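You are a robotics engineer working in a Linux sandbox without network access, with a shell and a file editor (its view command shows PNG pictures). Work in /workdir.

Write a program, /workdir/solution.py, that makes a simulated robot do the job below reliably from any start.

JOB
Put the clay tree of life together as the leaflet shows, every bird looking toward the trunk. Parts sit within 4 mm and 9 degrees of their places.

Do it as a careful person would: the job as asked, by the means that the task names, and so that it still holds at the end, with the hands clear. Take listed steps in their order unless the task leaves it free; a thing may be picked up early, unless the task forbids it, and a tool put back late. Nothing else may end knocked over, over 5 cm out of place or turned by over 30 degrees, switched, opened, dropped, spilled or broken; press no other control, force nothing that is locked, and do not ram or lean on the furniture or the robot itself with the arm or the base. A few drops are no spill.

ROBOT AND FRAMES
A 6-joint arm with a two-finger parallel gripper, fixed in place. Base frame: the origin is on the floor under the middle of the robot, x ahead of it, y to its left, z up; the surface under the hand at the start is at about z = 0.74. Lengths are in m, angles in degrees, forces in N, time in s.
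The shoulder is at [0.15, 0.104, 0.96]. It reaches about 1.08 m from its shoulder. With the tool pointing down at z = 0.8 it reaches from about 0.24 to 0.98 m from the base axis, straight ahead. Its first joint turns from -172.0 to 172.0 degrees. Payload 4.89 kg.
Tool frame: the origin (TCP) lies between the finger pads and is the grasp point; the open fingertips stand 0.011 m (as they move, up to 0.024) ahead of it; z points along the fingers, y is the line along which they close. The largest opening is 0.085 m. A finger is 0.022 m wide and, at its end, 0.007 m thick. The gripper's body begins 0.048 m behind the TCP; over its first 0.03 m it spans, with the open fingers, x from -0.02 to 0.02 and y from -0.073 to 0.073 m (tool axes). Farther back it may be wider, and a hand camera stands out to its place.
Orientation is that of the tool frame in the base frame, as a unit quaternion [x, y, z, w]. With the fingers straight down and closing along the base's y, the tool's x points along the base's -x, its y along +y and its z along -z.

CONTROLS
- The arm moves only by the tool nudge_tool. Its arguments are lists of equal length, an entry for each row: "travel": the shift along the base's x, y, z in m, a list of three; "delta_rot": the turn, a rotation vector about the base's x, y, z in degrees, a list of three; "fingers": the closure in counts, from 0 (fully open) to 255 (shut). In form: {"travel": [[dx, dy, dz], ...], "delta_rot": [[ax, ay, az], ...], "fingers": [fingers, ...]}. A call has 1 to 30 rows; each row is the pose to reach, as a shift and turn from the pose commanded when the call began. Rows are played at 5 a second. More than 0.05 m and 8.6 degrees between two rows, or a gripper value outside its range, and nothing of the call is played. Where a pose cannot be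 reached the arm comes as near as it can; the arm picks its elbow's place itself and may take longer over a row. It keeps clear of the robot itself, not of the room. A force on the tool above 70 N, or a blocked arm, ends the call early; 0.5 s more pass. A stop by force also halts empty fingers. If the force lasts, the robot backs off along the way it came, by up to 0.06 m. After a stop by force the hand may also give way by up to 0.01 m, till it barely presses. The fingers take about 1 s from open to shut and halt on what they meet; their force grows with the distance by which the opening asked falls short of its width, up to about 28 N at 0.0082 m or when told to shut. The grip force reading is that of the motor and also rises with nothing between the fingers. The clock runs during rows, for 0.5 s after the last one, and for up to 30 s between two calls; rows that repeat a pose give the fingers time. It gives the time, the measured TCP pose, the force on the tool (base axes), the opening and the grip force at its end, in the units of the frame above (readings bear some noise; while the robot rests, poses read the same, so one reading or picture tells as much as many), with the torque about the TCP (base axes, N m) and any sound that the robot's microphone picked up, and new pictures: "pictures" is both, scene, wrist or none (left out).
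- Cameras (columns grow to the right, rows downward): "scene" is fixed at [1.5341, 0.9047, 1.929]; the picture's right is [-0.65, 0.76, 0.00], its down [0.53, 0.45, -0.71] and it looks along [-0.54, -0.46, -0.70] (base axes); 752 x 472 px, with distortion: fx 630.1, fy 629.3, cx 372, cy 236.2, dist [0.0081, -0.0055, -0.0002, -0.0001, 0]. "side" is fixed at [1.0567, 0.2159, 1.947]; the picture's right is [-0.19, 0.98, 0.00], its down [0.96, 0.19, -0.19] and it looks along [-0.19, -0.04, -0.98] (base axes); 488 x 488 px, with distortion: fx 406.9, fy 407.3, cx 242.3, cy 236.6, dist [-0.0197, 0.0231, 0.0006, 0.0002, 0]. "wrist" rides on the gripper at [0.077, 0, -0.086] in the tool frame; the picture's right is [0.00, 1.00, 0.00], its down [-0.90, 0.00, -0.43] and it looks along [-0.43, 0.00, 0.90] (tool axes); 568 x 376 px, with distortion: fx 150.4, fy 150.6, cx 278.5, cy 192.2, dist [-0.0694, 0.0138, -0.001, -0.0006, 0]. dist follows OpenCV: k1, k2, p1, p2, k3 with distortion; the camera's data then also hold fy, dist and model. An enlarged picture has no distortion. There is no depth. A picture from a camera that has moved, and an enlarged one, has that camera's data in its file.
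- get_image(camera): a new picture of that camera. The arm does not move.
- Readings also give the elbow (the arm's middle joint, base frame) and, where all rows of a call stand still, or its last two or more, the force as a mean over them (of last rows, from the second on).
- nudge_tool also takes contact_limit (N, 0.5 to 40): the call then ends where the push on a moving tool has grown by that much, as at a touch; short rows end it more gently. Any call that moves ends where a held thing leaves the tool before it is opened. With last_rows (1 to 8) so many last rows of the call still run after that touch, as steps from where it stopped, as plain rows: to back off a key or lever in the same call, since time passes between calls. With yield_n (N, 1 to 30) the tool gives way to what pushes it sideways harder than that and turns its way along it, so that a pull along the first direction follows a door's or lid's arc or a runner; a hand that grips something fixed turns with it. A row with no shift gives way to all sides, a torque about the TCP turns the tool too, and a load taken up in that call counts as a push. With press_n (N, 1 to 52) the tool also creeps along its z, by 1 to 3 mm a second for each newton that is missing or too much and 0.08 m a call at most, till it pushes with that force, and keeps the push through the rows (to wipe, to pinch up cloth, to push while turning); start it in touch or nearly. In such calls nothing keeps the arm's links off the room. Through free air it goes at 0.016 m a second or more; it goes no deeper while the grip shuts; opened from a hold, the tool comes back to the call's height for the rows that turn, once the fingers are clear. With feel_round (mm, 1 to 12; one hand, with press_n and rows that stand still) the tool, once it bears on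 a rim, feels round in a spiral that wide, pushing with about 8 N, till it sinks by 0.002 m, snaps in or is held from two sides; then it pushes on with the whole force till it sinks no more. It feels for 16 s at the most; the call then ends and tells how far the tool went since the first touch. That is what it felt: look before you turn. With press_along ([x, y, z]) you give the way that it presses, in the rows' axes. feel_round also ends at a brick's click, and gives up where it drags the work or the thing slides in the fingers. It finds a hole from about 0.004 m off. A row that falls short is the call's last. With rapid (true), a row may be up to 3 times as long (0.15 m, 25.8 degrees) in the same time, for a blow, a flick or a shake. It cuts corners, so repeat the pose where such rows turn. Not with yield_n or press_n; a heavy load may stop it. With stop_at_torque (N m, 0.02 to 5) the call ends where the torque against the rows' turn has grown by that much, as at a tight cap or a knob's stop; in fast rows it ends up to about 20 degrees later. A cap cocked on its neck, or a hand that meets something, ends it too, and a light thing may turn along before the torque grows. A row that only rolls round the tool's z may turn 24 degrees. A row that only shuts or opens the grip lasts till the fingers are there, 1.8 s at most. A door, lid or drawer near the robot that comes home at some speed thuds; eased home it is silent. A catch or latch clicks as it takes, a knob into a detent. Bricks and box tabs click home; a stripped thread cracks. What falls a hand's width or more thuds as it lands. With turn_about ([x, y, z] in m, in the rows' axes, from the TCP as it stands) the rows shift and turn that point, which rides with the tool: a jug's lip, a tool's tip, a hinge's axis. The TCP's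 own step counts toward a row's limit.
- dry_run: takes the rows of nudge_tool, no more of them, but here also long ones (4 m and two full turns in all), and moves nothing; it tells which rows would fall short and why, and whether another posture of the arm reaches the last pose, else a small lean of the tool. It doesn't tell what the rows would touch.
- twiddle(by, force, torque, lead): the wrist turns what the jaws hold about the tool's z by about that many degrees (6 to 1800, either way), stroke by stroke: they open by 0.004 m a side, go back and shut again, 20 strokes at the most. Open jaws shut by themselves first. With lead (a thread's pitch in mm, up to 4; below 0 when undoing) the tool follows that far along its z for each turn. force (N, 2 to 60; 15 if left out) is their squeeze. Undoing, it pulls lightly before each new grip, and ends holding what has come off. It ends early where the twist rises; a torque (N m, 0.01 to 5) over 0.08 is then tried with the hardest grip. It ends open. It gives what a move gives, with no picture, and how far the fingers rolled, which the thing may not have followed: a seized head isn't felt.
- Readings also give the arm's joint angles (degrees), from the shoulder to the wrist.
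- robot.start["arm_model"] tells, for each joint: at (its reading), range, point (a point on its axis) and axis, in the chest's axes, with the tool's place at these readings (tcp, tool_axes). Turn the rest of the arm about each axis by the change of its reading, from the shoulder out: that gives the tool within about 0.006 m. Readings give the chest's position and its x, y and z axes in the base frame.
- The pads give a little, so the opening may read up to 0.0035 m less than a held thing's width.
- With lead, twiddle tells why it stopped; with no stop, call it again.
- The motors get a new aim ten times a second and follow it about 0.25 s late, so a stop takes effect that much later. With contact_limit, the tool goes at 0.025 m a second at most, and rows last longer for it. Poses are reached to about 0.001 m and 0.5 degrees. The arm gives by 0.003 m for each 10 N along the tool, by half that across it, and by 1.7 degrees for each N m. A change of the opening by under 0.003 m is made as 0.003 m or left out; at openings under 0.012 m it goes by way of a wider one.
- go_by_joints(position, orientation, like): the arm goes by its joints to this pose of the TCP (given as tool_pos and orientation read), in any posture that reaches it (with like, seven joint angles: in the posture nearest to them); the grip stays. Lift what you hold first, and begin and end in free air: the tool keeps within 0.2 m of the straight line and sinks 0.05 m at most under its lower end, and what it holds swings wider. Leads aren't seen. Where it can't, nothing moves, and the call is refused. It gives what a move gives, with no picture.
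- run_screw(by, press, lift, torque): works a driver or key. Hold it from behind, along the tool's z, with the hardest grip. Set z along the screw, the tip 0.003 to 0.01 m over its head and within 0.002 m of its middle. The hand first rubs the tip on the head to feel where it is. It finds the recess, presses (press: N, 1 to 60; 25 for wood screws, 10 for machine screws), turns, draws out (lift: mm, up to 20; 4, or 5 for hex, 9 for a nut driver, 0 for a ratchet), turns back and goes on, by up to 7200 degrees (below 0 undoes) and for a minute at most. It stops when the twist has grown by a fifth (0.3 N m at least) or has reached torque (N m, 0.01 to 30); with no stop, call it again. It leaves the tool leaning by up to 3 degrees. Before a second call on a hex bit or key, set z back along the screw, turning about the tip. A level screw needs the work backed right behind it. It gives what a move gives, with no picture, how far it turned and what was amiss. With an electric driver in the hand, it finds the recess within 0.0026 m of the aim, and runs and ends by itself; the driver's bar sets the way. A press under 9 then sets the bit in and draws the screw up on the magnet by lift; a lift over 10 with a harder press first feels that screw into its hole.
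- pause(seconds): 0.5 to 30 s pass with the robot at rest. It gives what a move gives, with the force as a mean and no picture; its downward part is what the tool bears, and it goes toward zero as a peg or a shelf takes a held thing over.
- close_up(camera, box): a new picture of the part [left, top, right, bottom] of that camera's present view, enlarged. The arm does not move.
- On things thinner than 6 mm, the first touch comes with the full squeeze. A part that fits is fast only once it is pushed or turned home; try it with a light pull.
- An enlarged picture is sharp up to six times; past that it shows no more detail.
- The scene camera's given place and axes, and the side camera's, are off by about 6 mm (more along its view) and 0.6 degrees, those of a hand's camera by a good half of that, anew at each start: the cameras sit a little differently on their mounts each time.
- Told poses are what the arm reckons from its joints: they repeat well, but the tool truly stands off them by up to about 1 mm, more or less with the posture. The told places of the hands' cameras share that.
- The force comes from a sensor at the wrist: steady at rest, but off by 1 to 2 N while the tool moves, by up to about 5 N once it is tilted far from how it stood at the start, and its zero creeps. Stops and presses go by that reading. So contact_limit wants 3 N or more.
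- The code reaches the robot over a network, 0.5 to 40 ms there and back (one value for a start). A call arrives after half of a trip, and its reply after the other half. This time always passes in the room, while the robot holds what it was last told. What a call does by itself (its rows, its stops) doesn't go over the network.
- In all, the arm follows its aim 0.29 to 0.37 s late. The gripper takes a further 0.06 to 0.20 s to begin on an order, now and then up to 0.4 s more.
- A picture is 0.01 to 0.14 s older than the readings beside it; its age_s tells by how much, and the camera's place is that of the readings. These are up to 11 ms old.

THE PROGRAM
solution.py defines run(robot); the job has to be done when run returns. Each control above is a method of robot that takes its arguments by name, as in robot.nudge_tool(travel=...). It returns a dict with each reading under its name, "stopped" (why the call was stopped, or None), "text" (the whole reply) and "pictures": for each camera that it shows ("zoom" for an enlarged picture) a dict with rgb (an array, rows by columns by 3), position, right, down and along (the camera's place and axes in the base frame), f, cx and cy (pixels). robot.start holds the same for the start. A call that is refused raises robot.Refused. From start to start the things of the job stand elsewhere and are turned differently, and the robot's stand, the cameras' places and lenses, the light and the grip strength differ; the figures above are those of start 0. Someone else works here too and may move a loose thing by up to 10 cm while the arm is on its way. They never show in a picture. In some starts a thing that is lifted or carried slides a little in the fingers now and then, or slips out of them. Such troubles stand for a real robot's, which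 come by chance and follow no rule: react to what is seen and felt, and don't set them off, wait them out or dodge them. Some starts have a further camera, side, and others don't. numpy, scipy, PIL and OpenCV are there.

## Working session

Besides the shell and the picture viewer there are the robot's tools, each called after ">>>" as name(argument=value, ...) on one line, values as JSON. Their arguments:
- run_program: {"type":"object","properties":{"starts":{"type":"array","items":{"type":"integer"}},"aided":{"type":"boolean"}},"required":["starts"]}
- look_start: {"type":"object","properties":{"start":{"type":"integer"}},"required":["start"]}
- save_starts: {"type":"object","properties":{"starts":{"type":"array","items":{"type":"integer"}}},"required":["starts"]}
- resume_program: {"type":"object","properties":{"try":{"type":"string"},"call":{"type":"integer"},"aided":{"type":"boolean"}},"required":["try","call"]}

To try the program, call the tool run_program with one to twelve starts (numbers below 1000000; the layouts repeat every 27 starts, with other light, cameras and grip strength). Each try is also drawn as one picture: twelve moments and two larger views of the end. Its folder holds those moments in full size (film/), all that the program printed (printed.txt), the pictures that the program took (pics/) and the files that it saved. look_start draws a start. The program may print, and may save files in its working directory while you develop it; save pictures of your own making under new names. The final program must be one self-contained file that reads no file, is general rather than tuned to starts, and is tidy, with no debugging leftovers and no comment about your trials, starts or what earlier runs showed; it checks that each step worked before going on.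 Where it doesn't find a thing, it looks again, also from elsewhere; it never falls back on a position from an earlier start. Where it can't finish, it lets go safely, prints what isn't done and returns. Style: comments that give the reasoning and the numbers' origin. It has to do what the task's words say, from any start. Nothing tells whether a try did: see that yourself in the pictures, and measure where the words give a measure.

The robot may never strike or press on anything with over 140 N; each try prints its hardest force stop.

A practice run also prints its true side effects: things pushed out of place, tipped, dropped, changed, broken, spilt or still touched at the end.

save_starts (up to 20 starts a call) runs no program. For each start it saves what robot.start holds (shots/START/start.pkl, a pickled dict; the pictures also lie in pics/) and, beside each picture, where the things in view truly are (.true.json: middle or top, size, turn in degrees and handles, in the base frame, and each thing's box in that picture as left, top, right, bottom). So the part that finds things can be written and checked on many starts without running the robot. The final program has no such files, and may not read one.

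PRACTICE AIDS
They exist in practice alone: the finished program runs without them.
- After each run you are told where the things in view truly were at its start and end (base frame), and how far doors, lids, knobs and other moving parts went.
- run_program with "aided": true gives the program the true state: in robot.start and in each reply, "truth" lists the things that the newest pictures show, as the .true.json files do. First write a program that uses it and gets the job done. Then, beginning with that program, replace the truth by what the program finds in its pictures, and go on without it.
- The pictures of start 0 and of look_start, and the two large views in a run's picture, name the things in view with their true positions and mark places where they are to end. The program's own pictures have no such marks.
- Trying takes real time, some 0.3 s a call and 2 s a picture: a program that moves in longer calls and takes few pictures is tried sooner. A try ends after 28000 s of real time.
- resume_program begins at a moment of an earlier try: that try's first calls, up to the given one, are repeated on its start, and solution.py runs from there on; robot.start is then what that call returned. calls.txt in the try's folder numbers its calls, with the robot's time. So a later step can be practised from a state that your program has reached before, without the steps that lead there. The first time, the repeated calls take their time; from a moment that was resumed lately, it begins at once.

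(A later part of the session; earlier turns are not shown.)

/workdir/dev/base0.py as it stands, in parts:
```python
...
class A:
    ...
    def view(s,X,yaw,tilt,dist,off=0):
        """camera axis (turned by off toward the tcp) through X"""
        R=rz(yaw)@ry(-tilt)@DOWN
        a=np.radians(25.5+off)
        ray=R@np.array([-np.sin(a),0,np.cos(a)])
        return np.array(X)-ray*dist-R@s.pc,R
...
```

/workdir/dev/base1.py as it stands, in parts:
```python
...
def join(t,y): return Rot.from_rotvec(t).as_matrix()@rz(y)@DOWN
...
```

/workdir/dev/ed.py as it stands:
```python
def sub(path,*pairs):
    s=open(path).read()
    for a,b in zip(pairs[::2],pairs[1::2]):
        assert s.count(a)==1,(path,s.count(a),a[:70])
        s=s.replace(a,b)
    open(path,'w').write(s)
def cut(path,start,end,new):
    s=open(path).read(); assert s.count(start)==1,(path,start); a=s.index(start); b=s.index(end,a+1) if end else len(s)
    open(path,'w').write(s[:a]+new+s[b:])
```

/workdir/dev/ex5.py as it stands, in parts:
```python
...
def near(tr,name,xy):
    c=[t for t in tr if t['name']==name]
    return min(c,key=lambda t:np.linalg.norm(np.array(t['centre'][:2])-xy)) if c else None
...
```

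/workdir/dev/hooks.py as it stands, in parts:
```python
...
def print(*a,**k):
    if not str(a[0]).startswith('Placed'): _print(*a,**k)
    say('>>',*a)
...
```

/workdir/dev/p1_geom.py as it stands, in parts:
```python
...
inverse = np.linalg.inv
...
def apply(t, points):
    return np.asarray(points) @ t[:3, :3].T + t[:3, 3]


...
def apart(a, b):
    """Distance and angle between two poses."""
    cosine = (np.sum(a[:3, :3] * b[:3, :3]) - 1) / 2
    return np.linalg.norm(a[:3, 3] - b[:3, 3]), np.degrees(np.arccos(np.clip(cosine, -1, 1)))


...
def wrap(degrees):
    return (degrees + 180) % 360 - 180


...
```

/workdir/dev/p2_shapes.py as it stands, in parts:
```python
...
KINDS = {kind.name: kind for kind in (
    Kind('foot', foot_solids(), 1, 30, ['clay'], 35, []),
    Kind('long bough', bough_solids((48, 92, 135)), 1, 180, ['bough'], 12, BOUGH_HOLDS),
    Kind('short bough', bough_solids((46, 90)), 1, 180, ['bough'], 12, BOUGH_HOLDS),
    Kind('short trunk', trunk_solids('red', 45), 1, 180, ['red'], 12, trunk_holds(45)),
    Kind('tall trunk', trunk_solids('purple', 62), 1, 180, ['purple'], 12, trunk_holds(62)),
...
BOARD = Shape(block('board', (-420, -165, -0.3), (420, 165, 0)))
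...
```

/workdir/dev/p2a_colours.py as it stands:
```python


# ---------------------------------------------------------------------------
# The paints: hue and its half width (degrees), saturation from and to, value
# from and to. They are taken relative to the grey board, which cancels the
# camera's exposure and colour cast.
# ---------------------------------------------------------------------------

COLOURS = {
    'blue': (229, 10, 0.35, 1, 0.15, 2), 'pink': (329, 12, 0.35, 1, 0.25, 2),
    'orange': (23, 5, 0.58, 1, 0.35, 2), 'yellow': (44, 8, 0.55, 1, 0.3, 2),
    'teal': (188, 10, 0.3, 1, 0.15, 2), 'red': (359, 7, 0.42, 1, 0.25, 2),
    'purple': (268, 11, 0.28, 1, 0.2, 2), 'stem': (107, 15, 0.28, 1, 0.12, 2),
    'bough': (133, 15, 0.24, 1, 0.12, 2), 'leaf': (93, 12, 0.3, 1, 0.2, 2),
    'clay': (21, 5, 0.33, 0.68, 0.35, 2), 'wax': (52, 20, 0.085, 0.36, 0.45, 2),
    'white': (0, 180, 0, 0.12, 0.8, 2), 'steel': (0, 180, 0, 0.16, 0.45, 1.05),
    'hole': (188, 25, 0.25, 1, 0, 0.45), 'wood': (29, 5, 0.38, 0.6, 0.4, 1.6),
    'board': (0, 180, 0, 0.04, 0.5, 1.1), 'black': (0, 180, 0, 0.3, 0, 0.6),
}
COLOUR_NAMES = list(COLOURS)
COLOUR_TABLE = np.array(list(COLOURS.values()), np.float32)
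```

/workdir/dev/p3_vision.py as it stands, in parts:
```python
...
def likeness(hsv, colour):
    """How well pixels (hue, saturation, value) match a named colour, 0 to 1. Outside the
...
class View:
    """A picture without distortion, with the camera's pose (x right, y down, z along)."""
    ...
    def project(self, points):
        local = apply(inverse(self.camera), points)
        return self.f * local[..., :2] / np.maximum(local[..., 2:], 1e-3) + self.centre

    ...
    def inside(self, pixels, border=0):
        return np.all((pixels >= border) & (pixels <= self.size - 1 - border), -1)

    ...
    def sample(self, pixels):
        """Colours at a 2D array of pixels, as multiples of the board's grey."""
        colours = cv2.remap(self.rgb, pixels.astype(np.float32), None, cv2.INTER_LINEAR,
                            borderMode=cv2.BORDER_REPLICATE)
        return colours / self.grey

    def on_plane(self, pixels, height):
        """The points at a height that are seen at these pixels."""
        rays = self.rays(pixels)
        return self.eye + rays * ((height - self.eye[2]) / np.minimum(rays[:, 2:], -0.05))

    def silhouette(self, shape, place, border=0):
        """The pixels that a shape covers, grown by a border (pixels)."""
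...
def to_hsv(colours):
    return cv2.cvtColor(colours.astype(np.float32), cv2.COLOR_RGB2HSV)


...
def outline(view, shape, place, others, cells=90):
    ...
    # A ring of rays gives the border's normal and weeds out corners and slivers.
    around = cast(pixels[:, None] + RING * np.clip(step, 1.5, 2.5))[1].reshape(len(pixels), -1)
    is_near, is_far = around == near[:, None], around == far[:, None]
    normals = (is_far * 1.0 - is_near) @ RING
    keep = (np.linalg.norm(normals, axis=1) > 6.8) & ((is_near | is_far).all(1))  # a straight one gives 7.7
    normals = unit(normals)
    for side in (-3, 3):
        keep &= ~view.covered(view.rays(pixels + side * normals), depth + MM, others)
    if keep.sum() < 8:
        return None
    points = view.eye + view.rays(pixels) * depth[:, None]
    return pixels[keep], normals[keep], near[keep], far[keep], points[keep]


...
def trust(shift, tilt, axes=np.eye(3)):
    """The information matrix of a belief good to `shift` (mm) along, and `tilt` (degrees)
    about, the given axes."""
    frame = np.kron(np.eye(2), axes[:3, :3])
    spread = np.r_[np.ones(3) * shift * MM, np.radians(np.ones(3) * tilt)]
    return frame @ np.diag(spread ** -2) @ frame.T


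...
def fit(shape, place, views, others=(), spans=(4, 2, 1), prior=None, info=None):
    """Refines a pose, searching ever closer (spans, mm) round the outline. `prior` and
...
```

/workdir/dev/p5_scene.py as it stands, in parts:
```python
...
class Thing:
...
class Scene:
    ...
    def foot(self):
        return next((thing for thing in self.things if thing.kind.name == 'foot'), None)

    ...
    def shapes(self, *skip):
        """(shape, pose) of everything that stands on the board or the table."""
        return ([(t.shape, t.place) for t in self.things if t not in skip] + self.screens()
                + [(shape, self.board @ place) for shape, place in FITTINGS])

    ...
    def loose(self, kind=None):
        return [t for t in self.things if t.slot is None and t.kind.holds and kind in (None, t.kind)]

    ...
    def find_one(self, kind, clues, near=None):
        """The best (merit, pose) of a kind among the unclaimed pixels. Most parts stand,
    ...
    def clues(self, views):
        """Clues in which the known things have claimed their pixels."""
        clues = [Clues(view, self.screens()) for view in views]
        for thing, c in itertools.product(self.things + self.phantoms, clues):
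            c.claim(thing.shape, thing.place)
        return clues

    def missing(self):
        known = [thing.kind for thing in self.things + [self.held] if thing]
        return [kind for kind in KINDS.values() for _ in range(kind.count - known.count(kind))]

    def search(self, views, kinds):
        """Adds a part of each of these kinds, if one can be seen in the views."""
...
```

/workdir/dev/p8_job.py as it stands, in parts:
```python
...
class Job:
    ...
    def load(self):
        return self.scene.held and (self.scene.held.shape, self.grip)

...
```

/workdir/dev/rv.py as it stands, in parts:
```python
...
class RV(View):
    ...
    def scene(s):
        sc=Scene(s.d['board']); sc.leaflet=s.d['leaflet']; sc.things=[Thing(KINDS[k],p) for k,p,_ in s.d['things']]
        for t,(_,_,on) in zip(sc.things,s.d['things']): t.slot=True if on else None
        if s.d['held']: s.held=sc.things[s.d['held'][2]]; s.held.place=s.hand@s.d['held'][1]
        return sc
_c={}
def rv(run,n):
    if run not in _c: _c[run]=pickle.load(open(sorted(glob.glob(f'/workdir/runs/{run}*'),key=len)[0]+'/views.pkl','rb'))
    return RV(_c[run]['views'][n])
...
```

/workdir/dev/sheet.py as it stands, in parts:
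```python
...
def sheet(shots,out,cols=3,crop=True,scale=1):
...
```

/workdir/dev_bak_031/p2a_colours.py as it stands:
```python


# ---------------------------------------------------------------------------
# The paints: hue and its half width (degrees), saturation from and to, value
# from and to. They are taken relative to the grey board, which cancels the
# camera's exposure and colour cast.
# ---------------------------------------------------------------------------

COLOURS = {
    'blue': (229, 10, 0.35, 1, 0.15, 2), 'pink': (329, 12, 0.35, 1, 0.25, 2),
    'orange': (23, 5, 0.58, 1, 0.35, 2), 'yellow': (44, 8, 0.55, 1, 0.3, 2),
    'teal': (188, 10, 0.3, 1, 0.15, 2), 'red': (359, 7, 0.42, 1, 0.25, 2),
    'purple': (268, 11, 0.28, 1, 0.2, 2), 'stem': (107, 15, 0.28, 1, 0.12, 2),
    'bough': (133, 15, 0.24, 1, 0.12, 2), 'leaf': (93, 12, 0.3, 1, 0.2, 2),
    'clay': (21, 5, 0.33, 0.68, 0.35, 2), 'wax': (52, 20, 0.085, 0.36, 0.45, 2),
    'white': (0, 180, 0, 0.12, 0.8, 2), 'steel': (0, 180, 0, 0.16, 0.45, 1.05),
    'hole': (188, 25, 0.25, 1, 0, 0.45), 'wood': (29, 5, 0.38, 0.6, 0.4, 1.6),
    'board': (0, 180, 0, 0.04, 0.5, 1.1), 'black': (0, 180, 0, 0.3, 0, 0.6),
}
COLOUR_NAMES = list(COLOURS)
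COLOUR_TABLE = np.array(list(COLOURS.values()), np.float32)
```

```bash
cd /workdir/dev; cat core.py; cat t_scenes.py | head -40; cat make.py; sed -n 1,200p p7_arm.py; grep -n "likeness\|to_hsv\|\.grey\|COLOUR_TABLE" p*.py
```

```text
from devlib import *
exec(src('p1_geom.py','p2a_colours.py','p2_shapes.py','p3_vision.py','p4_body.py','p5_scene.py','p6_plan.py','p7_arm.py','p8_job.py'))
from sheet import sheet
def truth(s):
    seen={}
    for f in sorted(glob.glob(f'/workdir/shots/{s}/pics/*.true.json')):
        for t in json.load(open(f))['things']: seen[(t['name'],tuple(t['centre']))]=t
    return list(seen.values())
def draw(v,items,k=1):
    im=cv2.resize(v.rgb,None,fx=k,fy=k,interpolation=cv2.INTER_CUBIC)
    for sh,pl in items:
        o=outline(v,sh,pl,v.screens,60)
        if o is None: continue
        for p in o[0]: cv2.circle(im,tuple(int(round(a*4)) for a in (p+0.5)*k-0.5),2,(255,0,255),-1,cv2.LINE_AA,2)
    return im
from core import *
D=pickle.load(open('boards.pkl','rb')); out={}
for s in map(int,sys.argv[2:]):
    pl,corr,b=D[s]; V=[]; F=[]
    for p in pickle.load(open(f'/workdir/runs/006_start{s}/shots.pkl','rb')):
        if p['name'].startswith('st_') or p['name'].startswith('foot'):
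            v=View(p,pose(p['tool_p'],p['tool_R']),0.085); v.camera=v.told@corr; (V if p['name'][0]=='s' else F).append(v)
    S=pickle.load(open(f'/workdir/shots/{s}/start.pkl','rb'))
    t0=time.time(); rb=find_board([View(p) for k,p in S['pictures'].items() if k!='wrist'],0.752); t1=time.time()-t0
    b[2,3]=0.752; sc=Scene(b); g=board_grey(V,b)
    for v in V+F: v.grey=g
    sc.leaflet=find_leaflet(V,b).place
    sc.search(V,sc.missing()); ft=tenon_direction(pl@turn(Z,60),F); sc.things[0].place=ft
    print(s,'board',np.round(apart(rb,b),3),round(t1,1),'foot yaw',round(wrap(heading(ft[:3,0])-heading(pl[:3,0]))),len(sc.things),[(t.kind.name,round(t.tilt)) for t in sc.things if t.doubtful])
    out[s]=(b,sc.leaflet,[(t.kind.name,t.place) for t in sc.things])
pickle.dump(out,open(sys.argv[1],'wb'))
import sys
from devlib import src
parts=['p1_geom.py','p2a_colours.py','p2_shapes.py','p3_vision.py','p4_body.py','p5_scene.py','p6_plan.py','p7_arm.py','p8_job.py']
import os
if os.path.exists('p0_head.py'): parts.insert(0,'p0_head.py')
text=''.join(open(p).read() for p in parts+sys.argv[1:])
compile(text,'solution.py','exec'); open('/workdir/solution.py','w').write(text); print(text.count('\n'),'lines')


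# ---------------------------------------------------------------------------
# Driving the arm
# ---------------------------------------------------------------------------

class Mishap(Exception):
    """A step went wrong in a way that a new look and a new try may mend."""


class Arm:
    ROW_TURN = 7  # degrees; a row may turn 8.6
    LEG = 17  # rows to a leg, so that no call turns the tool by more than 120 degrees

    def __init__(self, robot):
        self.robot, start = robot, robot.start
        self.note(start)
        self.aim, self.closure, self.has_leant = self.tool, 0, False
        self.shoulder = np.add(start['chest position'], start['arm_model']['point'][0])
        self.lens = start['pictures'].get('wrist') or robot.get_image(camera='wrist')['pictures']['wrist']
        self.mount = inverse(self.tool) @ View(self.lens).told
        self.correction = np.eye(4)  # the error of the camera's mount
        self.grey = np.full(3, 160, np.float32)

    def note(self, reply):
        self.tool = pose(reply['tool_pos'], Rotation.from_quat(reply['orientation']).as_matrix())
        self.width = reply['width']

    def rows(self, poses):
        """Rows count from the pose last commanded. That is not told, so `aim` tracks it."""
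        turns = [np.zeros(3)]
        for place in poses:  # past half a turn, the rotation vector has to go on growing
            short = rotation_vector(place[:3, :3] @ self.aim[:3, :3].T)
            turns.append(min(short, short - 360 * unit(short), key=lambda v: np.linalg.norm(v - turns[-1])))
        return dict(travel=[(place[:3, 3] - self.aim[:3, 3]).tolist() for place in poses],
                    delta_rot=[turned.tolist() for turned in turns[1:]], fingers=[self.closure] * len(poses))

    def can_follow(self, path):
        """Whether a path is in reach and clear of the robot's own body."""
        some = [path[i] for i in np.unique(np.linspace(0, len(path) - 1, 30).astype(int))]
        try:
            return 'would fall short' not in self.robot.dry_run(**self.rows(some))['text']
        except self.robot.Refused:
            return False

    def play(self, poses, **options):
        """Sends one call, and returns why it stopped early or None."""
        try:
            reply = self.robot.nudge_tool(**self.rows(poses), **options)
        except self.robot.Refused as refusal:
            self.aim = self.tool
            raise Mishap(f'a move was refused: {refusal}')
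        self.note(reply)
        distance, turned = apart(poses[-1], self.tool)
        # A call ends within some millimetres of its last row, even at full pace.
        stopped = reply['stopped'] or ('it fell short' if distance > 10 * MM or turned > 4 else None)
        self.aim = self.tool if stopped else between(poses[-1], self.tool, 0.3)  # drawn toward the readings
        if 'leant on' in reply['text'] and not self.has_leant:
            self.has_leant = True
            raise Mishap('the arm touched something')
        return stopped

    def follow(self, path, pace=0.04):
        """Moves through free air, `pace` metres to a row, easing in and out and settling at the end."""
        path = [self.aim] + list(path)
        gone = np.cumsum([0] + [max(d / pace, a / self.ROW_TURN, 1e-6) for d, a in map(apart, path, path[1:])])
        legs = np.linspace(0, gone[-1], int(gone[-1] // self.LEG) + 2)
        for start, end in zip(legs, legs[1:]):
            count = int(np.ceil(end - start)) + 2
            speeds = np.minimum(np.minimum(np.arange(1, count + 1), np.arange(count, 0, -1)), 3)
            marks = np.interp(start + (end - start) * np.cumsum(speeds) / speeds.sum(), gone, range(len(path)))
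            below = np.minimum(marks.astype(int), len(path) - 2)
            rows = [between(path[i], path[i + 1], mark - i) for i, mark in zip(below, marks)]
            stopped = self.play(rows + rows[-1:] * (2 if end == legs[-1] else 0))
            if stopped:
                raise Mishap(f'a move was stopped: {stopped}')

    def feel(self, goal, step, limit):
        """Goes straight to a pose in short rows; returns why it stopped, as at a touch of `limit` N.
        The force sensor's error in motion asks for a limit of 3 N or more."""
        start = self.aim
        count = int(np.ceil(apart(start, goal)[0] / step + 0.01))
        rows = [between(start, goal, (i + 1) / count) for i in range(count)] + [goal]
        for first in range(0, len(rows), 30):
            stopped = self.play(rows[first:first + 30], contact_limit=limit)
            if stopped:
                return stopped
        return None

    def home_in(self, goal):
        """Gets to a pose within 0.4 mm sideways if it can. The joints stick over steps under
        about 1 mm, so a miss is mended by going up and coming anew."""
        self.follow([goal], 0.015)
        for _ in range(3):
            if np.linalg.norm((self.tool - goal)[:2, 3]) > 0.4 * MM:
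                self.follow([shifted(goal, Z * 6 * MM), goal], 0.005)

    def prepare_fingers(self, opening):
        """Sets the opening that the fingers take during the next move; 0 is the hardest grip."""
        self.closure = int(np.interp(opening / MM, WIDTHS, CLOSURES))

    def move_fingers(self, opening):
        self.prepare_fingers(opening)
        self.play([self.aim] * 2)

    def look(self, points, load=None):
        """An enlarged picture from the hand's camera that takes in these points."""
        lens, size = self.lens, np.array(self.lens['rgb'].shape[1::-1])
        local = apply(inverse(self.tool @ self.mount @ self.correction), points)
        local = np.c_[np.clip(local[:, :2] / np.maximum(local[:, 2:], 0.02), -1.3, 1.3), np.ones(len(local))]
        matrix = np.array([[lens['f'], 0, lens['cx']], [0, lens['fy'], lens['cy']], [0, 0, 1]])
        pixels = cv2.projectPoints(local, np.zeros(3), np.zeros(3), matrix, np.array(lens['dist'], float))[0][:, 0]
        middle = np.clip((pixels.max(0) + pixels.min(0)) / 2, 20, size - 20)
        half = np.maximum(np.ptp(pixels, axis=0), size / 6) / 2  # past six times it shows no more
        box = np.r_[np.maximum(middle - half, 0), np.minimum(middle + half, size)]
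        view = View(self.robot.close_up(camera='wrist', box=[int(round(edge)) for edge in box])['pictures']['zoom'])
        # The camera's told place strays from the tool's by up to 1 mm. As the tool is
        # steered by its own readings, the camera is placed by these too.
        view.hand, view.told = self.tool, self.tool @ self.mount
        view.camera, view.grey = view.told @ self.correction, self.grey
        view.screens = [(hand_shape(round(self.width / MM)), view.hand)]
        view.screens += [(load[0], view.hand @ load[1])] if load else []
        return view
p2a_colours.py:21:COLOUR_TABLE = np.array(list(COLOURS.values()), np.float32)
p3_vision.py:7:def likeness(hsv, colour):
p3_vision.py:10:    hue, spread, s_low, s_high, v_low, v_high = np.moveaxis(COLOUR_TABLE[colour], -1, 0)
p3_vision.py:31:        self.grey = np.full(3, 160, np.float32)  # the board's colour in this picture
p3_vision.py:57:        return colours / self.grey
p3_vision.py:85:def to_hsv(colours):
p3_vision.py:154:    hsv = to_hsv(colours)
p3_vision.py:155:    like_near = likeness(hsv, near[:, None])
p3_vision.py:156:    tinted = COLOUR_TABLE[near, 1] < 180
p3_vision.py:157:    like_far = np.where(far[:, None] >= 0, likeness(hsv, far[:, None]), 1 - 0.7 * like_near * tinted[:, None])
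p5_scene.py:48:        hsv = to_hsv(view.rgb / view.grey)
p5_scene.py:49:        self.like = np.array([likeness(hsv, colour) for colour in range(len(COLOURS))])
p5_scene.py:286:        hsv = to_hsv(view.rgb / view.grey)
p5_scene.py:306:        hue, _, value = np.moveaxis(to_hsv(colours), -1, 0)
p7_arm.py:23:        self.grey = np.full(3, 160, np.float32)
p7_arm.py:120:        view.camera, view.grey = view.told @ self.correction, self.grey
p8_job.py:137:            arm.grey[:] = board_grey(views, scene.board)
```

```bash
cd /workdir/dev; export OMP_NUM_THREADS=1 OPENBLAS_NUM_THREADS=1; cat > t_expo3.py <<'E'
from rv import *
for run in ('028_start55','026_start29','031_start181','031_start183'):
    v=rv(run,5); b=v.d['board']; d=f'/workdir/runs/{run}/pics/000_wrist'
    p=json.load(open(d+'.json')); p['rgb']=cv2.imread(d+'.png')[...,::-1].copy(); s=View(p)
    px=s.rgb[s.silhouette(BOARD,b)]; px=px[px.min(1)>80]
    o=[]
    for n in range(0,min(len(_c[run]['views']) if False else 60,len(pickle.load(open(f'/workdir/runs/{run}/views.pkl','rb'))['views'])),3):
        w=rv(run,n); m=w.silhouette(BOARD,b); q=w.rgb[m].astype(float); q=q[(np.ptp(q,axis=1)<20)&(q.min(1)>60)]
        o.append(int(np.median(q)) if len(q)>500 else None)
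    print(run,'start',np.median(px,0),o)
E
python t_expo3.py
```

```text
028_start55 start [180. 174. 172.] [161, 132, 148, 160, 178, 128, 174, 142, 146, 184, 187, 176, 148, 153, 149, 188, 195, 182, 172, 164]
026_start29 start [168. 165. 163.] [176, 185, 178, 204, 186, 176, 193, 211, 174, 186, 171, 185, 209, 184, 179, 184, 206, 170, 164, 192]
031_start181 start [146. 145. 148.] [136, 114, 123, 120, 119, 132, 127, 120, 120, 143, 145, 120, 115, 121, 124, 115, 120, 115, 122, 126]
031_start183 start [251. 253. 254.] [255, 255, 255, 255, 255, 255, 255]
```

```bash
cd /workdir/dev; export OMP_NUM_THREADS=1 OPENBLAS_NUM_THREADS=1; python - <<'E'
from rv import *
L=[]
for n in (1,2,4,5,10,11,16,17):
    v=rv('031_start183',n); c=v.project(np.array([0.853,0.175,0.785])); 
    M=np.array([[4,0,300-4*c[0]],[0,4,200-4*c[1]]]); L.append(dict(rgb=cv2.warpAffine(v.rgb,M,(600,400),flags=cv2.INTER_CUBIC),name=f'v{n}'))
sheet(L,'/tmp/m.png',4,crop=False)
E
```

```text
(no output)
```

View /tmp/m.png

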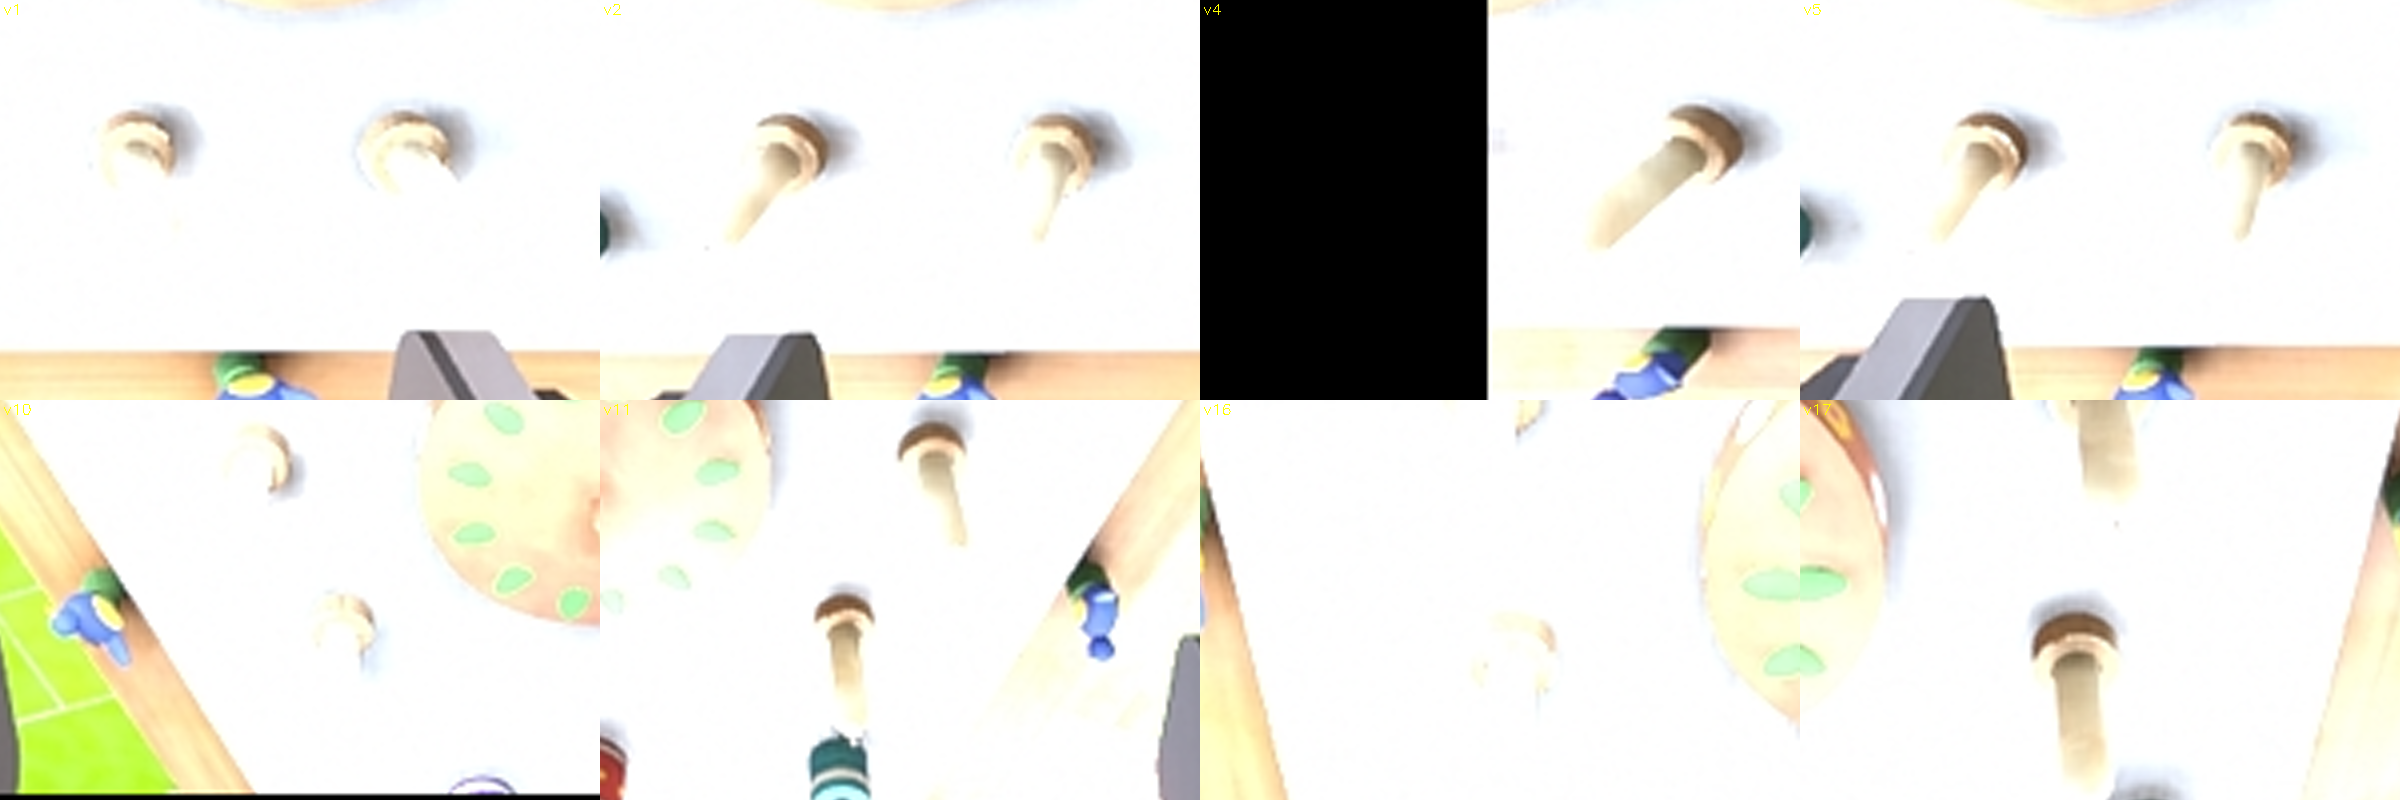

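```bash
cd /workdir/dev; export OMP_NUM_THREADS=1 OPENBLAS_NUM_THREADS=1; cat > t_gain.py <<'E'
from rv import *
import rv as _rv, collections
def gained(run,n,G):
    v=rv(run,n); g0=rv(run,6).grey
    if G:
        k=G/g0.mean(); v.rgb=np.clip(v.rgb*np.float32(k),0,255).astype(np.uint8); v.grey=np.minimum(g0*k,255).astype(np.float32)
    return v
def nviews(run): rv(run,0); return len(_rv._c[run]['views'])
def detect(run,G):
    first=next(n for n in range(5,40) if len(rv(run,n).d['things'])>10); ref=rv(run,first); sc0=ref.scene()
    corr=inverse(ref.told)@ref.camera; V=[gained(run,n,G) for n in range(4)]
    sc=Scene(sc0.board); sc.leaflet=sc0.leaflet
    m,pl=sc.find_one(KINDS['foot'],sc.clues(V)); out=f'foot {m:.2f} {pl is not None and round(apart(pl,sc0.foot.place)[0]*1000)}mm'
    for v in V: v.camera=v.told@corr
    sc.things=[sc0.foot]; sc.search(V,sc.missing())
    bad=[t.kind.name for t in sc.loose() if min([np.linalg.norm(t.centre-u.centre) for u in sc0.loose(t.kind)]+[1])>0.004]
    print(run,G,out,'missing',[k.name for k in sc.missing()],'wrong',bad,'doubt',[t.kind.name for t in sc.loose() if t.doubtful],flush=True)
def fits(run,Gs,step=2):
    R=collections.defaultdict(list)
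    for n in range(4,nviews(run),step):
        v0=gained(run,n,0); sc=v0.scene()
        for t in sc.things:
            if np.linalg.norm(t.centre-v0.eye)>0.3 or not v0.inside(v0.project(t.centre),30): continue
            a=fit(t.shape,t.place,[v0],sc.shapes(t),(2,1),info=trust(1,1))
            if a.count<150 or a.agreement<0.6: continue
            R[t.kind.name,0].append((a.agreement,0))
            for G in Gs:
                b=fit(t.shape,t.place,[gained(run,n,G)],sc.shapes(t),(2,1),info=trust(1,1))
                R[t.kind.name,G].append((b.agreement,np.linalg.norm(apply(b.place,t.shape.centre)-apply(a.place,t.shape.centre))*1000))
    return R
if __name__=='__main__':
    if sys.argv[1]=='d':
        for run in sys.argv[2:]:
            for G in (210,250,300): detect(run,G)
    else:
        R=collections.defaultdict(list); Gs=(210,250,300)
        for run in sys.argv[2:]:
            for k,x in fits(run,Gs).items(): R[k]+=x
        for k in KINDS:
            print(f'{k:14}',' | '.join((lambda x:f'{np.median(x[:,0]):.2f} min {x[:,0].min():.2f} dev {np.percentile(x[:,1],90):.1f}')(np.array(R[k,G])) for G in (0,)+Gs if R[k,G]),len(R[k,0]))
E
(time python t_gain.py d 031_start177 031_start178 030_start167) > /tmp/a.txt 2>&1 & (time python t_gain.py f 031_start177 031_start178 030_start167) > /tmp/b.txt 2>&1; wait; cat /tmp/a.txt /tmp/b.txt
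```

```text
031_start177 210 foot 0.55 3mm missing ['candle'] wrong [] doubt ['blue bird']
031_start177 250 foot 0.00 Falsemm missing ['short trunk', 'pink flower', 'pink flower'] wrong ['candle', 'candle'] doubt ['blue bird', 'candle', 'candle', 'orange flower']
031_start177 300 foot 0.00 Falsemm missing ['short trunk', 'tall trunk', 'sun', 'blue bird', 'pink flower', 'pink flower', 'orange flower', 'white bird', 'white bird'] wrong ['candle', 'candle'] doubt ['blue bird', 'candle', 'candle', 'orange flower']
031_start178 210 foot 1.12 5mm missing [] wrong [] doubt []
031_start178 250 foot 0.00 Falsemm missing ['pink flower'] wrong ['candle'] doubt ['short trunk', 'tall trunk', 'sun', 'candle', 'candle']
031_start178 300 foot 0.00 Falsemm missing ['short trunk', 'tall trunk', 'sun', 'pink flower', 'pink flower', 'orange flower'] wrong ['candle', 'candle'] doubt ['blue bird', 'candle', 'candle', 'white bird', 'white bird']
030_start167 210 foot 0.40 3mm missing [] wrong ['candle'] doubt ['candle']
030_start167 250 foot 0.00 Falsemm missing ['pink flower'] wrong ['candle', 'candle'] doubt ['sun', 'candle', 'candle', 'white bird']
030_start167 300 foot 0.00 Falsemm missing ['sun', 'pink flower', 'pink flower', 'orange flower', 'white bird', 'white bird'] wrong ['candle', 'candle'] doubt ['short trunk', 'tall trunk', 'blue bird', 'candle', 'candle']

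real	5m39.227s
user	5m36.502s
sys	0m0.594s
foot           1.00 min 0.83 dev 0.0 | 0.93 min 0.63 dev 0.2 | 0.73 min 0.39 dev 0.7 | 0.38 min 0.20 dev 0.9 18
long bough     0.91 min 0.73 dev 0.0 | 0.91 min 0.73 dev 0.2 | 0.87 min 0.68 dev 0.8 | 0.72 min 0.38 dev 1.5 21
short bough    0.91 min 0.66 dev 0.0 | 0.90 min 0.66 dev 0.4 | 0.85 min 0.58 dev 1.0 | 0.76 min 0.47 dev 1.8 18
short trunk    0.79 min 0.72 dev 0.0 | 0.79 min 0.71 dev 0.0 | 0.75 min 0.59 dev 0.3 | 0.68 min 0.50 dev 0.5 6
tall trunk     0.81 min 0.67 dev 0.0 | 0.81 min 0.66 dev 0.1 | 0.77 min 0.59 dev 0.2 | 0.53 min 0.38 dev 0.3 6
sun            0.98 min 0.87 dev 0.0 | 0.89 min 0.55 dev 0.4 | 0.69 min 0.42 dev 0.5 | 0.53 min 0.39 dev 0.6 13
cup            0.92 min 0.71 dev 0.0 | 0.92 min 0.71 dev 0.1 | 0.92 min 0.71 dev 0.7 | 0.89 min 0.47 dev 1.4 31
blue bird      0.93 min 0.80 dev 0.0 | 0.89 min 0.74 dev 0.1 | 0.84 min 0.57 dev 0.4 | 0.72 min 0.36 dev 0.7 36
pink flower    0.96 min 0.73 dev 0.0 | 0.87 min 0.66 dev 0.2 | 0.75 min 0.52 dev 0.4 | 0.64 min 0.31 dev 0.8 33
candle         0.97 min 0.79 dev 0.0 | 0.66 min 0.19 dev 0.6 | 0.46 min 0.12 dev 1.2 | 0.39 min 0.05 dev 1.8 19
orange flower  0.93 min 0.78 dev 0.0 | 0.93 min 0.62 dev 0.2 | 0.85 min 0.54 dev 0.3 | 0.75 min 0.50 dev 0.6 27
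white bird     0.91 min 0.68 dev 0.0 | 0.90 min 0.68 dev 0.6 | 0.84 min 0.63 dev 0.7 | 0.69 min 0.33 dev 0.9 27

real	0m52.467s
user	0m50.337s
sys	0m0.759s
```

```bash
cd /workdir/dev; export OMP_NUM_THREADS=1 OPENBLAS_NUM_THREADS=1; python - <<'E'
from ed import *
sub('p2a_colours.py','''COLOUR_TABLE = np.array(list(COLOURS.values()), np.float32)
''','''COLOUR_TABLE = np.array(list(COLOURS.values()), np.float32)
# In glaring light the warm paints lose their brightest channels, and the pale ones turn plain white.
WARM, PALE = abs(wrap(COLOUR_TABLE[:, 0] - 10)) < 45, COLOUR_TABLE[:, 2] < 0.1
GLARE = 250  # a channel as bright as this may have been cut off
''')
sub('p3_vision.py','''    def on_plane(self, pixels, height):
''','''    def likeness(self, colours, colour):
        """How well sampled colours match a named one. Channels that are cut off are also tried
        as the others suggest they were, for a light, a middling and a deep shade of the paint."""
        like, cut = likeness(to_hsv(colours), colour), colours * self.grey > GLARE
        where = cut.any(-1) & WARM[colour]
        if where.any():
            colour, colours, cut = np.broadcast_to(colour, like.shape)[where], colours[where], cut[where]
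            hue, _, low, high = COLOUR_TABLE[colour, :4].T
            for depth in (0.1, 0.35, 0.6):
                tint = cv2.cvtColor(np.dstack([hue, low + depth * (high - low), np.ones_like(hue)]), cv2.COLOR_HSV2RGB)
                value = (colours * ~cut).sum(-1, keepdims=True) / ((tint * ~cut).sum(-1, keepdims=True) + 1e-6)
                mended = likeness(to_hsv(np.maximum(colours, cut * tint * value)), colour)[0]
                like[where] = np.maximum(like[where], np.where(cut.all(-1), 0.5 * PALE[colour], mended))
        return like

    def on_plane(self, pixels, height):
''','''    hsv = to_hsv(colours)
    like_near = likeness(hsv, near[:, None])
''','''    like_near, like_far = view.likeness(colours, near[:, None]), view.likeness(colours, far[:, None])
''','''np.where(far[:, None] >= 0, likeness(hsv, far[:, None]), 1''','''np.where(far[:, None] >= 0, like_far, 1''',
'''    if keep.sum() < 8:
''','''    sides = view.sample(pixels[:, None] + normals[:, None] * [[-2], [2]]) * view.grey
    keep &= ~(PALE[near] & (sides.min((1, 2)) > GLARE))  # white on white tells nothing
    if keep.sum() < 8:
''')
sub('p5_scene.py','''        hsv = to_hsv(view.rgb / view.grey)
        self.like = np.array([likeness(hsv, colour) for colour in range(len(COLOURS))])
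''','''        self.like = np.array([view.likeness(view.rgb / view.grey, colour) for colour in range(len(COLOURS))])
''')
E
(time python t_gain.py d 031_start177 031_start178 030_start167) > /tmp/a.txt 2>&1 & (time python t_gain.py f 031_start177 031_start178 030_start167) > /tmp/b.txt 2>&1; wait; cat /tmp/a.txt /tmp/b.txt
```

```text
031_start177 210 foot 0.66 3mm missing [] wrong [] doubt ['blue bird']
031_start177 250 foot 0.64 3mm missing [] wrong [] doubt ['blue bird']
031_start177 300 foot 0.52 4mm missing ['tall trunk', 'blue bird'] wrong ['candle', 'candle'] doubt ['blue bird', 'pink flower', 'pink flower', 'candle', 'candle', 'white bird', 'white bird']
031_start178 210 foot 1.13 5mm missing [] wrong [] doubt []
031_start178 250 foot 1.10 5mm missing [] wrong [] doubt []
031_start178 300 foot 0.90 5mm missing ['candle'] wrong [] doubt ['tall trunk']
030_start167 210 foot 0.44 3mm missing [] wrong [] doubt []
030_start167 250 foot 0.40 1mm missing [] wrong ['candle'] doubt ['candle']
030_start167 300 foot 0.38 2mm missing [] wrong ['candle'] doubt ['candle', 'white bird', 'white bird']

real	5m31.405s
user	5m30.209s
sys	0m0.828s
foot           1.00 min 0.83 dev 0.0 | 1.00 min 0.85 dev 0.2 | 0.98 min 0.76 dev 0.4 | 0.84 min 0.42 dev 1.3 18
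long bough     0.91 min 0.73 dev 0.0 | 0.91 min 0.73 dev 0.2 | 0.89 min 0.70 dev 0.8 | 0.82 min 0.50 dev 1.5 21
short bough    0.91 min 0.66 dev 0.0 | 0.91 min 0.66 dev 0.4 | 0.88 min 0.59 dev 1.0 | 0.83 min 0.49 dev 1.6 18
short trunk    0.79 min 0.72 dev 0.0 | 0.79 min 0.71 dev 0.0 | 0.79 min 0.71 dev 0.3 | 0.79 min 0.71 dev 1.0 6
tall trunk     0.81 min 0.67 dev 0.0 | 0.81 min 0.68 dev 0.1 | 0.82 min 0.64 dev 0.2 | 0.61 min 0.45 dev 0.3 6
sun            0.98 min 0.87 dev 0.0 | 0.97 min 0.87 dev 0.4 | 0.94 min 0.88 dev 0.7 | 0.92 min 0.86 dev 1.1 13
cup            0.92 min 0.71 dev 0.0 | 0.92 min 0.71 dev 0.1 | 0.92 min 0.71 dev 0.7 | 0.89 min 0.47 dev 1.4 31
blue bird      0.93 min 0.80 dev 0.0 | 0.93 min 0.80 dev 0.1 | 0.93 min 0.64 dev 0.5 | 0.82 min 0.58 dev 1.0 36
pink flower    0.96 min 0.73 dev 0.0 | 0.96 min 0.73 dev 0.3 | 0.94 min 0.63 dev 0.5 | 0.86 min 0.53 dev 1.1 33
candle         0.97 min 0.79 dev 0.0 | 0.97 min 0.62 dev 0.6 | 0.91 min 0.62 dev 1.3 | 0.90 min 0.67 dev 1.7 19
orange flower  0.93 min 0.78 dev 0.0 | 0.94 min 0.78 dev 0.3 | 0.92 min 0.69 dev 0.4 | 0.89 min 0.69 dev 0.8 27
white bird     0.91 min 0.68 dev 0.0 | 0.90 min 0.68 dev 0.6 | 0.90 min 0.61 dev 0.8 | 0.86 min 0.48 dev 0.9 27

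real	0m51.491s
user	0m49.866s
sys	0m0.772s
```

```bash
cd /workdir/dev; export OMP_NUM_THREADS=1 OPENBLAS_NUM_THREADS=1; python - <<'E'
from ed import *
cut('p2a_colours.py','# In glaring light',None,'''# In glaring light the bright paints lose their strongest channels, and the pale ones turn plain white.
PALE = np.isin(COLOUR_NAMES, ['wax', 'white', 'steel'])
BRIGHT = PALE | np.isin(COLOUR_NAMES, ['pink', 'orange', 'yellow', 'red', 'purple', 'clay', 'wood'])
GLARE = 250  # a channel as bright as this may have been cut off at 255
''')
cut('p3_vision.py','    def likeness(self, colours, colour):','    def on_plane(','''    def likeness(self, colours, colour):
        """How well sampled colours match a named one. Channels that are cut off are also tried as the
        others suggest they were, for a light, a middling and a deep shade of the paint. Where all
        are nearly cut off, any pale paint is half likely."""
        like, cut = likeness(to_hsv(colours), colour), colours * self.grey > GLARE
        where = cut.any(-1) & BRIGHT[colour]
        if where.any():
            colour, colours, cut = np.broadcast_to(colour, like.shape)[where], colours[where], cut[where]
            hue, _, low, high = COLOUR_TABLE[colour, :4].T
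            telling = np.clip((GLARE - (colours * self.grey).min(-1)) / 25, 0, 1)
            for depth in (0.1, 0.35, 0.6):
                tint = cv2.cvtColor(np.dstack([hue, low + depth * (high - low), np.ones_like(hue)]), cv2.COLOR_HSV2RGB)
                value = (colours * ~cut).sum(-1, keepdims=True) / ((tint * ~cut).sum(-1, keepdims=True) + 1e-6)
                mended = likeness(to_hsv(np.maximum(colours, cut * tint * value)), colour)[0]
                like[where] = np.maximum(like[where], telling * mended + (1 - telling) * PALE[colour] / 2)
        return like

''')
E
cat > t_183.py <<'E'
from rv import *
run='031_start183'
V=[rv(run,n) for n in range(4,8)]; sc=rv(run,8).scene(); sc.things=[]
print(apply(inverse(sc.board),sc.leaflet[:3,3]))
t0=time.time(); m,pl=sc.find_one(KINDS['foot'],sc.clues(V)); print(m,pl[:3,3],time.time()-t0)
sc.things=[Thing(KINDS['foot'],pl)]; sc.search(V,sc.missing())
for t in sc.things: print(t.kind.name,np.round(t.centre,3),round(t.tilt),t.doubtful)
print([k.name for k in sc.missing()],time.time()-t0)
E
(time python t_gain.py d 031_start177 031_start178 030_start167) > /tmp/a.txt 2>&1 & (python t_183.py; time python t_gain.py f 031_start177 031_start178 030_start167) > /tmp/b.txt 2>&1; wait; cat /tmp/a.txt /tmp/b.txt
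```

```text
031_start177 210 foot 0.66 3mm missing [] wrong [] doubt ['blue bird']
031_start177 250 foot 0.63 3mm missing [] wrong [] doubt ['blue bird']
031_start177 300 foot 0.50 2mm missing ['blue bird'] wrong ['candle', 'candle'] doubt ['blue bird', 'pink flower', 'pink flower', 'candle', 'candle', 'white bird', 'white bird']
031_start178 210 foot 1.13 5mm missing [] wrong [] doubt []
031_start178 250 foot 1.10 5mm missing [] wrong [] doubt []
031_start178 300 foot 0.87 5mm missing ['candle'] wrong [] doubt []
030_start167 210 foot 0.43 3mm missing [] wrong [] doubt []
030_start167 250 foot 0.40 2mm missing [] wrong [] doubt []
030_start167 300 foot 0.35 2mm missing [] wrong ['candle'] doubt ['candle', 'white bird', 'white bird']

real	5m17.123s
user	5m15.234s
sys	0m0.795s
[-0.01787663  0.1886603  -0.00933613]
0.6881737947564079 [0.72636667 0.17363673 0.75113492] 3.459268808364868
foot [0.726 0.174 0.781] 0 False
long bough [ 0.645 -0.081  0.775] 0 False
short bough [0.645 0.398 0.771] 1 False
short trunk [0.775 0.007 0.776] 1 False
tall trunk [0.832 0.347 0.785] 0 False
sun [0.734 0.493 0.784] 1 False
cup [0.882 0.048 0.76 ] 0 False
cup [0.82  0.522 0.767] 0 False
blue bird [0.946 0.174 0.753] 1 True
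pink flower [0.614 0.108 0.768] 2 True
candle [0.852 0.218 0.785] 1 False
candle [0.944 0.12  0.74 ] 105 True
orange flower [0.754 0.348 0.769] 1 False
orange flower [ 0.988 -0.21   0.749] 105 True
white bird [0.914 0.341 0.766] 2 False
white bird [0.772 0.583 0.767] 1 False
['blue bird', 'pink flower'] 57.03924751281738
foot           1.00 min 0.83 dev 0.0 | 1.00 min 0.85 dev 0.2 | 0.98 min 0.74 dev 0.5 | 0.81 min 0.42 dev 1.3 18
long bough     0.91 min 0.73 dev 0.0 | 0.91 min 0.73 dev 0.2 | 0.89 min 0.70 dev 0.8 | 0.82 min 0.50 dev 1.5 21
short bough    0.91 min 0.66 dev 0.0 | 0.91 min 0.66 dev 0.4 | 0.88 min 0.59 dev 1.0 | 0.83 min 0.49 dev 1.6 18
short trunk    0.79 min 0.72 dev 0.0 | 0.79 min 0.71 dev 0.0 | 0.80 min 0.71 dev 0.3 | 0.79 min 0.70 dev 1.0 6
tall trunk     0.81 min 0.67 dev 0.0 | 0.81 min 0.68 dev 0.1 | 0.82 min 0.65 dev 0.2 | 0.79 min 0.52 dev 0.9 6
sun            0.98 min 0.87 dev 0.0 | 0.97 min 0.87 dev 0.4 | 0.94 min 0.88 dev 0.7 | 0.92 min 0.86 dev 1.1 13
cup            0.92 min 0.71 dev 0.0 | 0.92 min 0.71 dev 0.1 | 0.92 min 0.71 dev 0.7 | 0.89 min 0.47 dev 1.4 31
blue bird      0.93 min 0.80 dev 0.0 | 0.93 min 0.80 dev 0.1 | 0.93 min 0.64 dev 0.5 | 0.82 min 0.57 dev 1.0 36
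pink flower    0.96 min 0.73 dev 0.0 | 0.96 min 0.73 dev 0.3 | 0.94 min 0.64 dev 0.8 | 0.86 min 0.53 dev 1.1 33
candle         0.97 min 0.79 dev 0.0 | 0.97 min 0.68 dev 0.6 | 0.93 min 0.65 dev 1.4 | 0.94 min 0.66 dev 1.7 19
orange flower  0.93 min 0.78 dev 0.0 | 0.94 min 0.78 dev 0.3 | 0.92 min 0.69 dev 0.4 | 0.89 min 0.69 dev 0.8 27
white bird     0.91 min 0.68 dev 0.0 | 0.90 min 0.68 dev 0.6 | 0.90 min 0.61 dev 0.8 | 0.86 min 0.48 dev 0.9 27

real	0m47.088s
user	0m45.932s
sys	0m0.411s
```

```bash
cd /workdir/dev; python make.py hooks.py
```

```text
2451 lines
```

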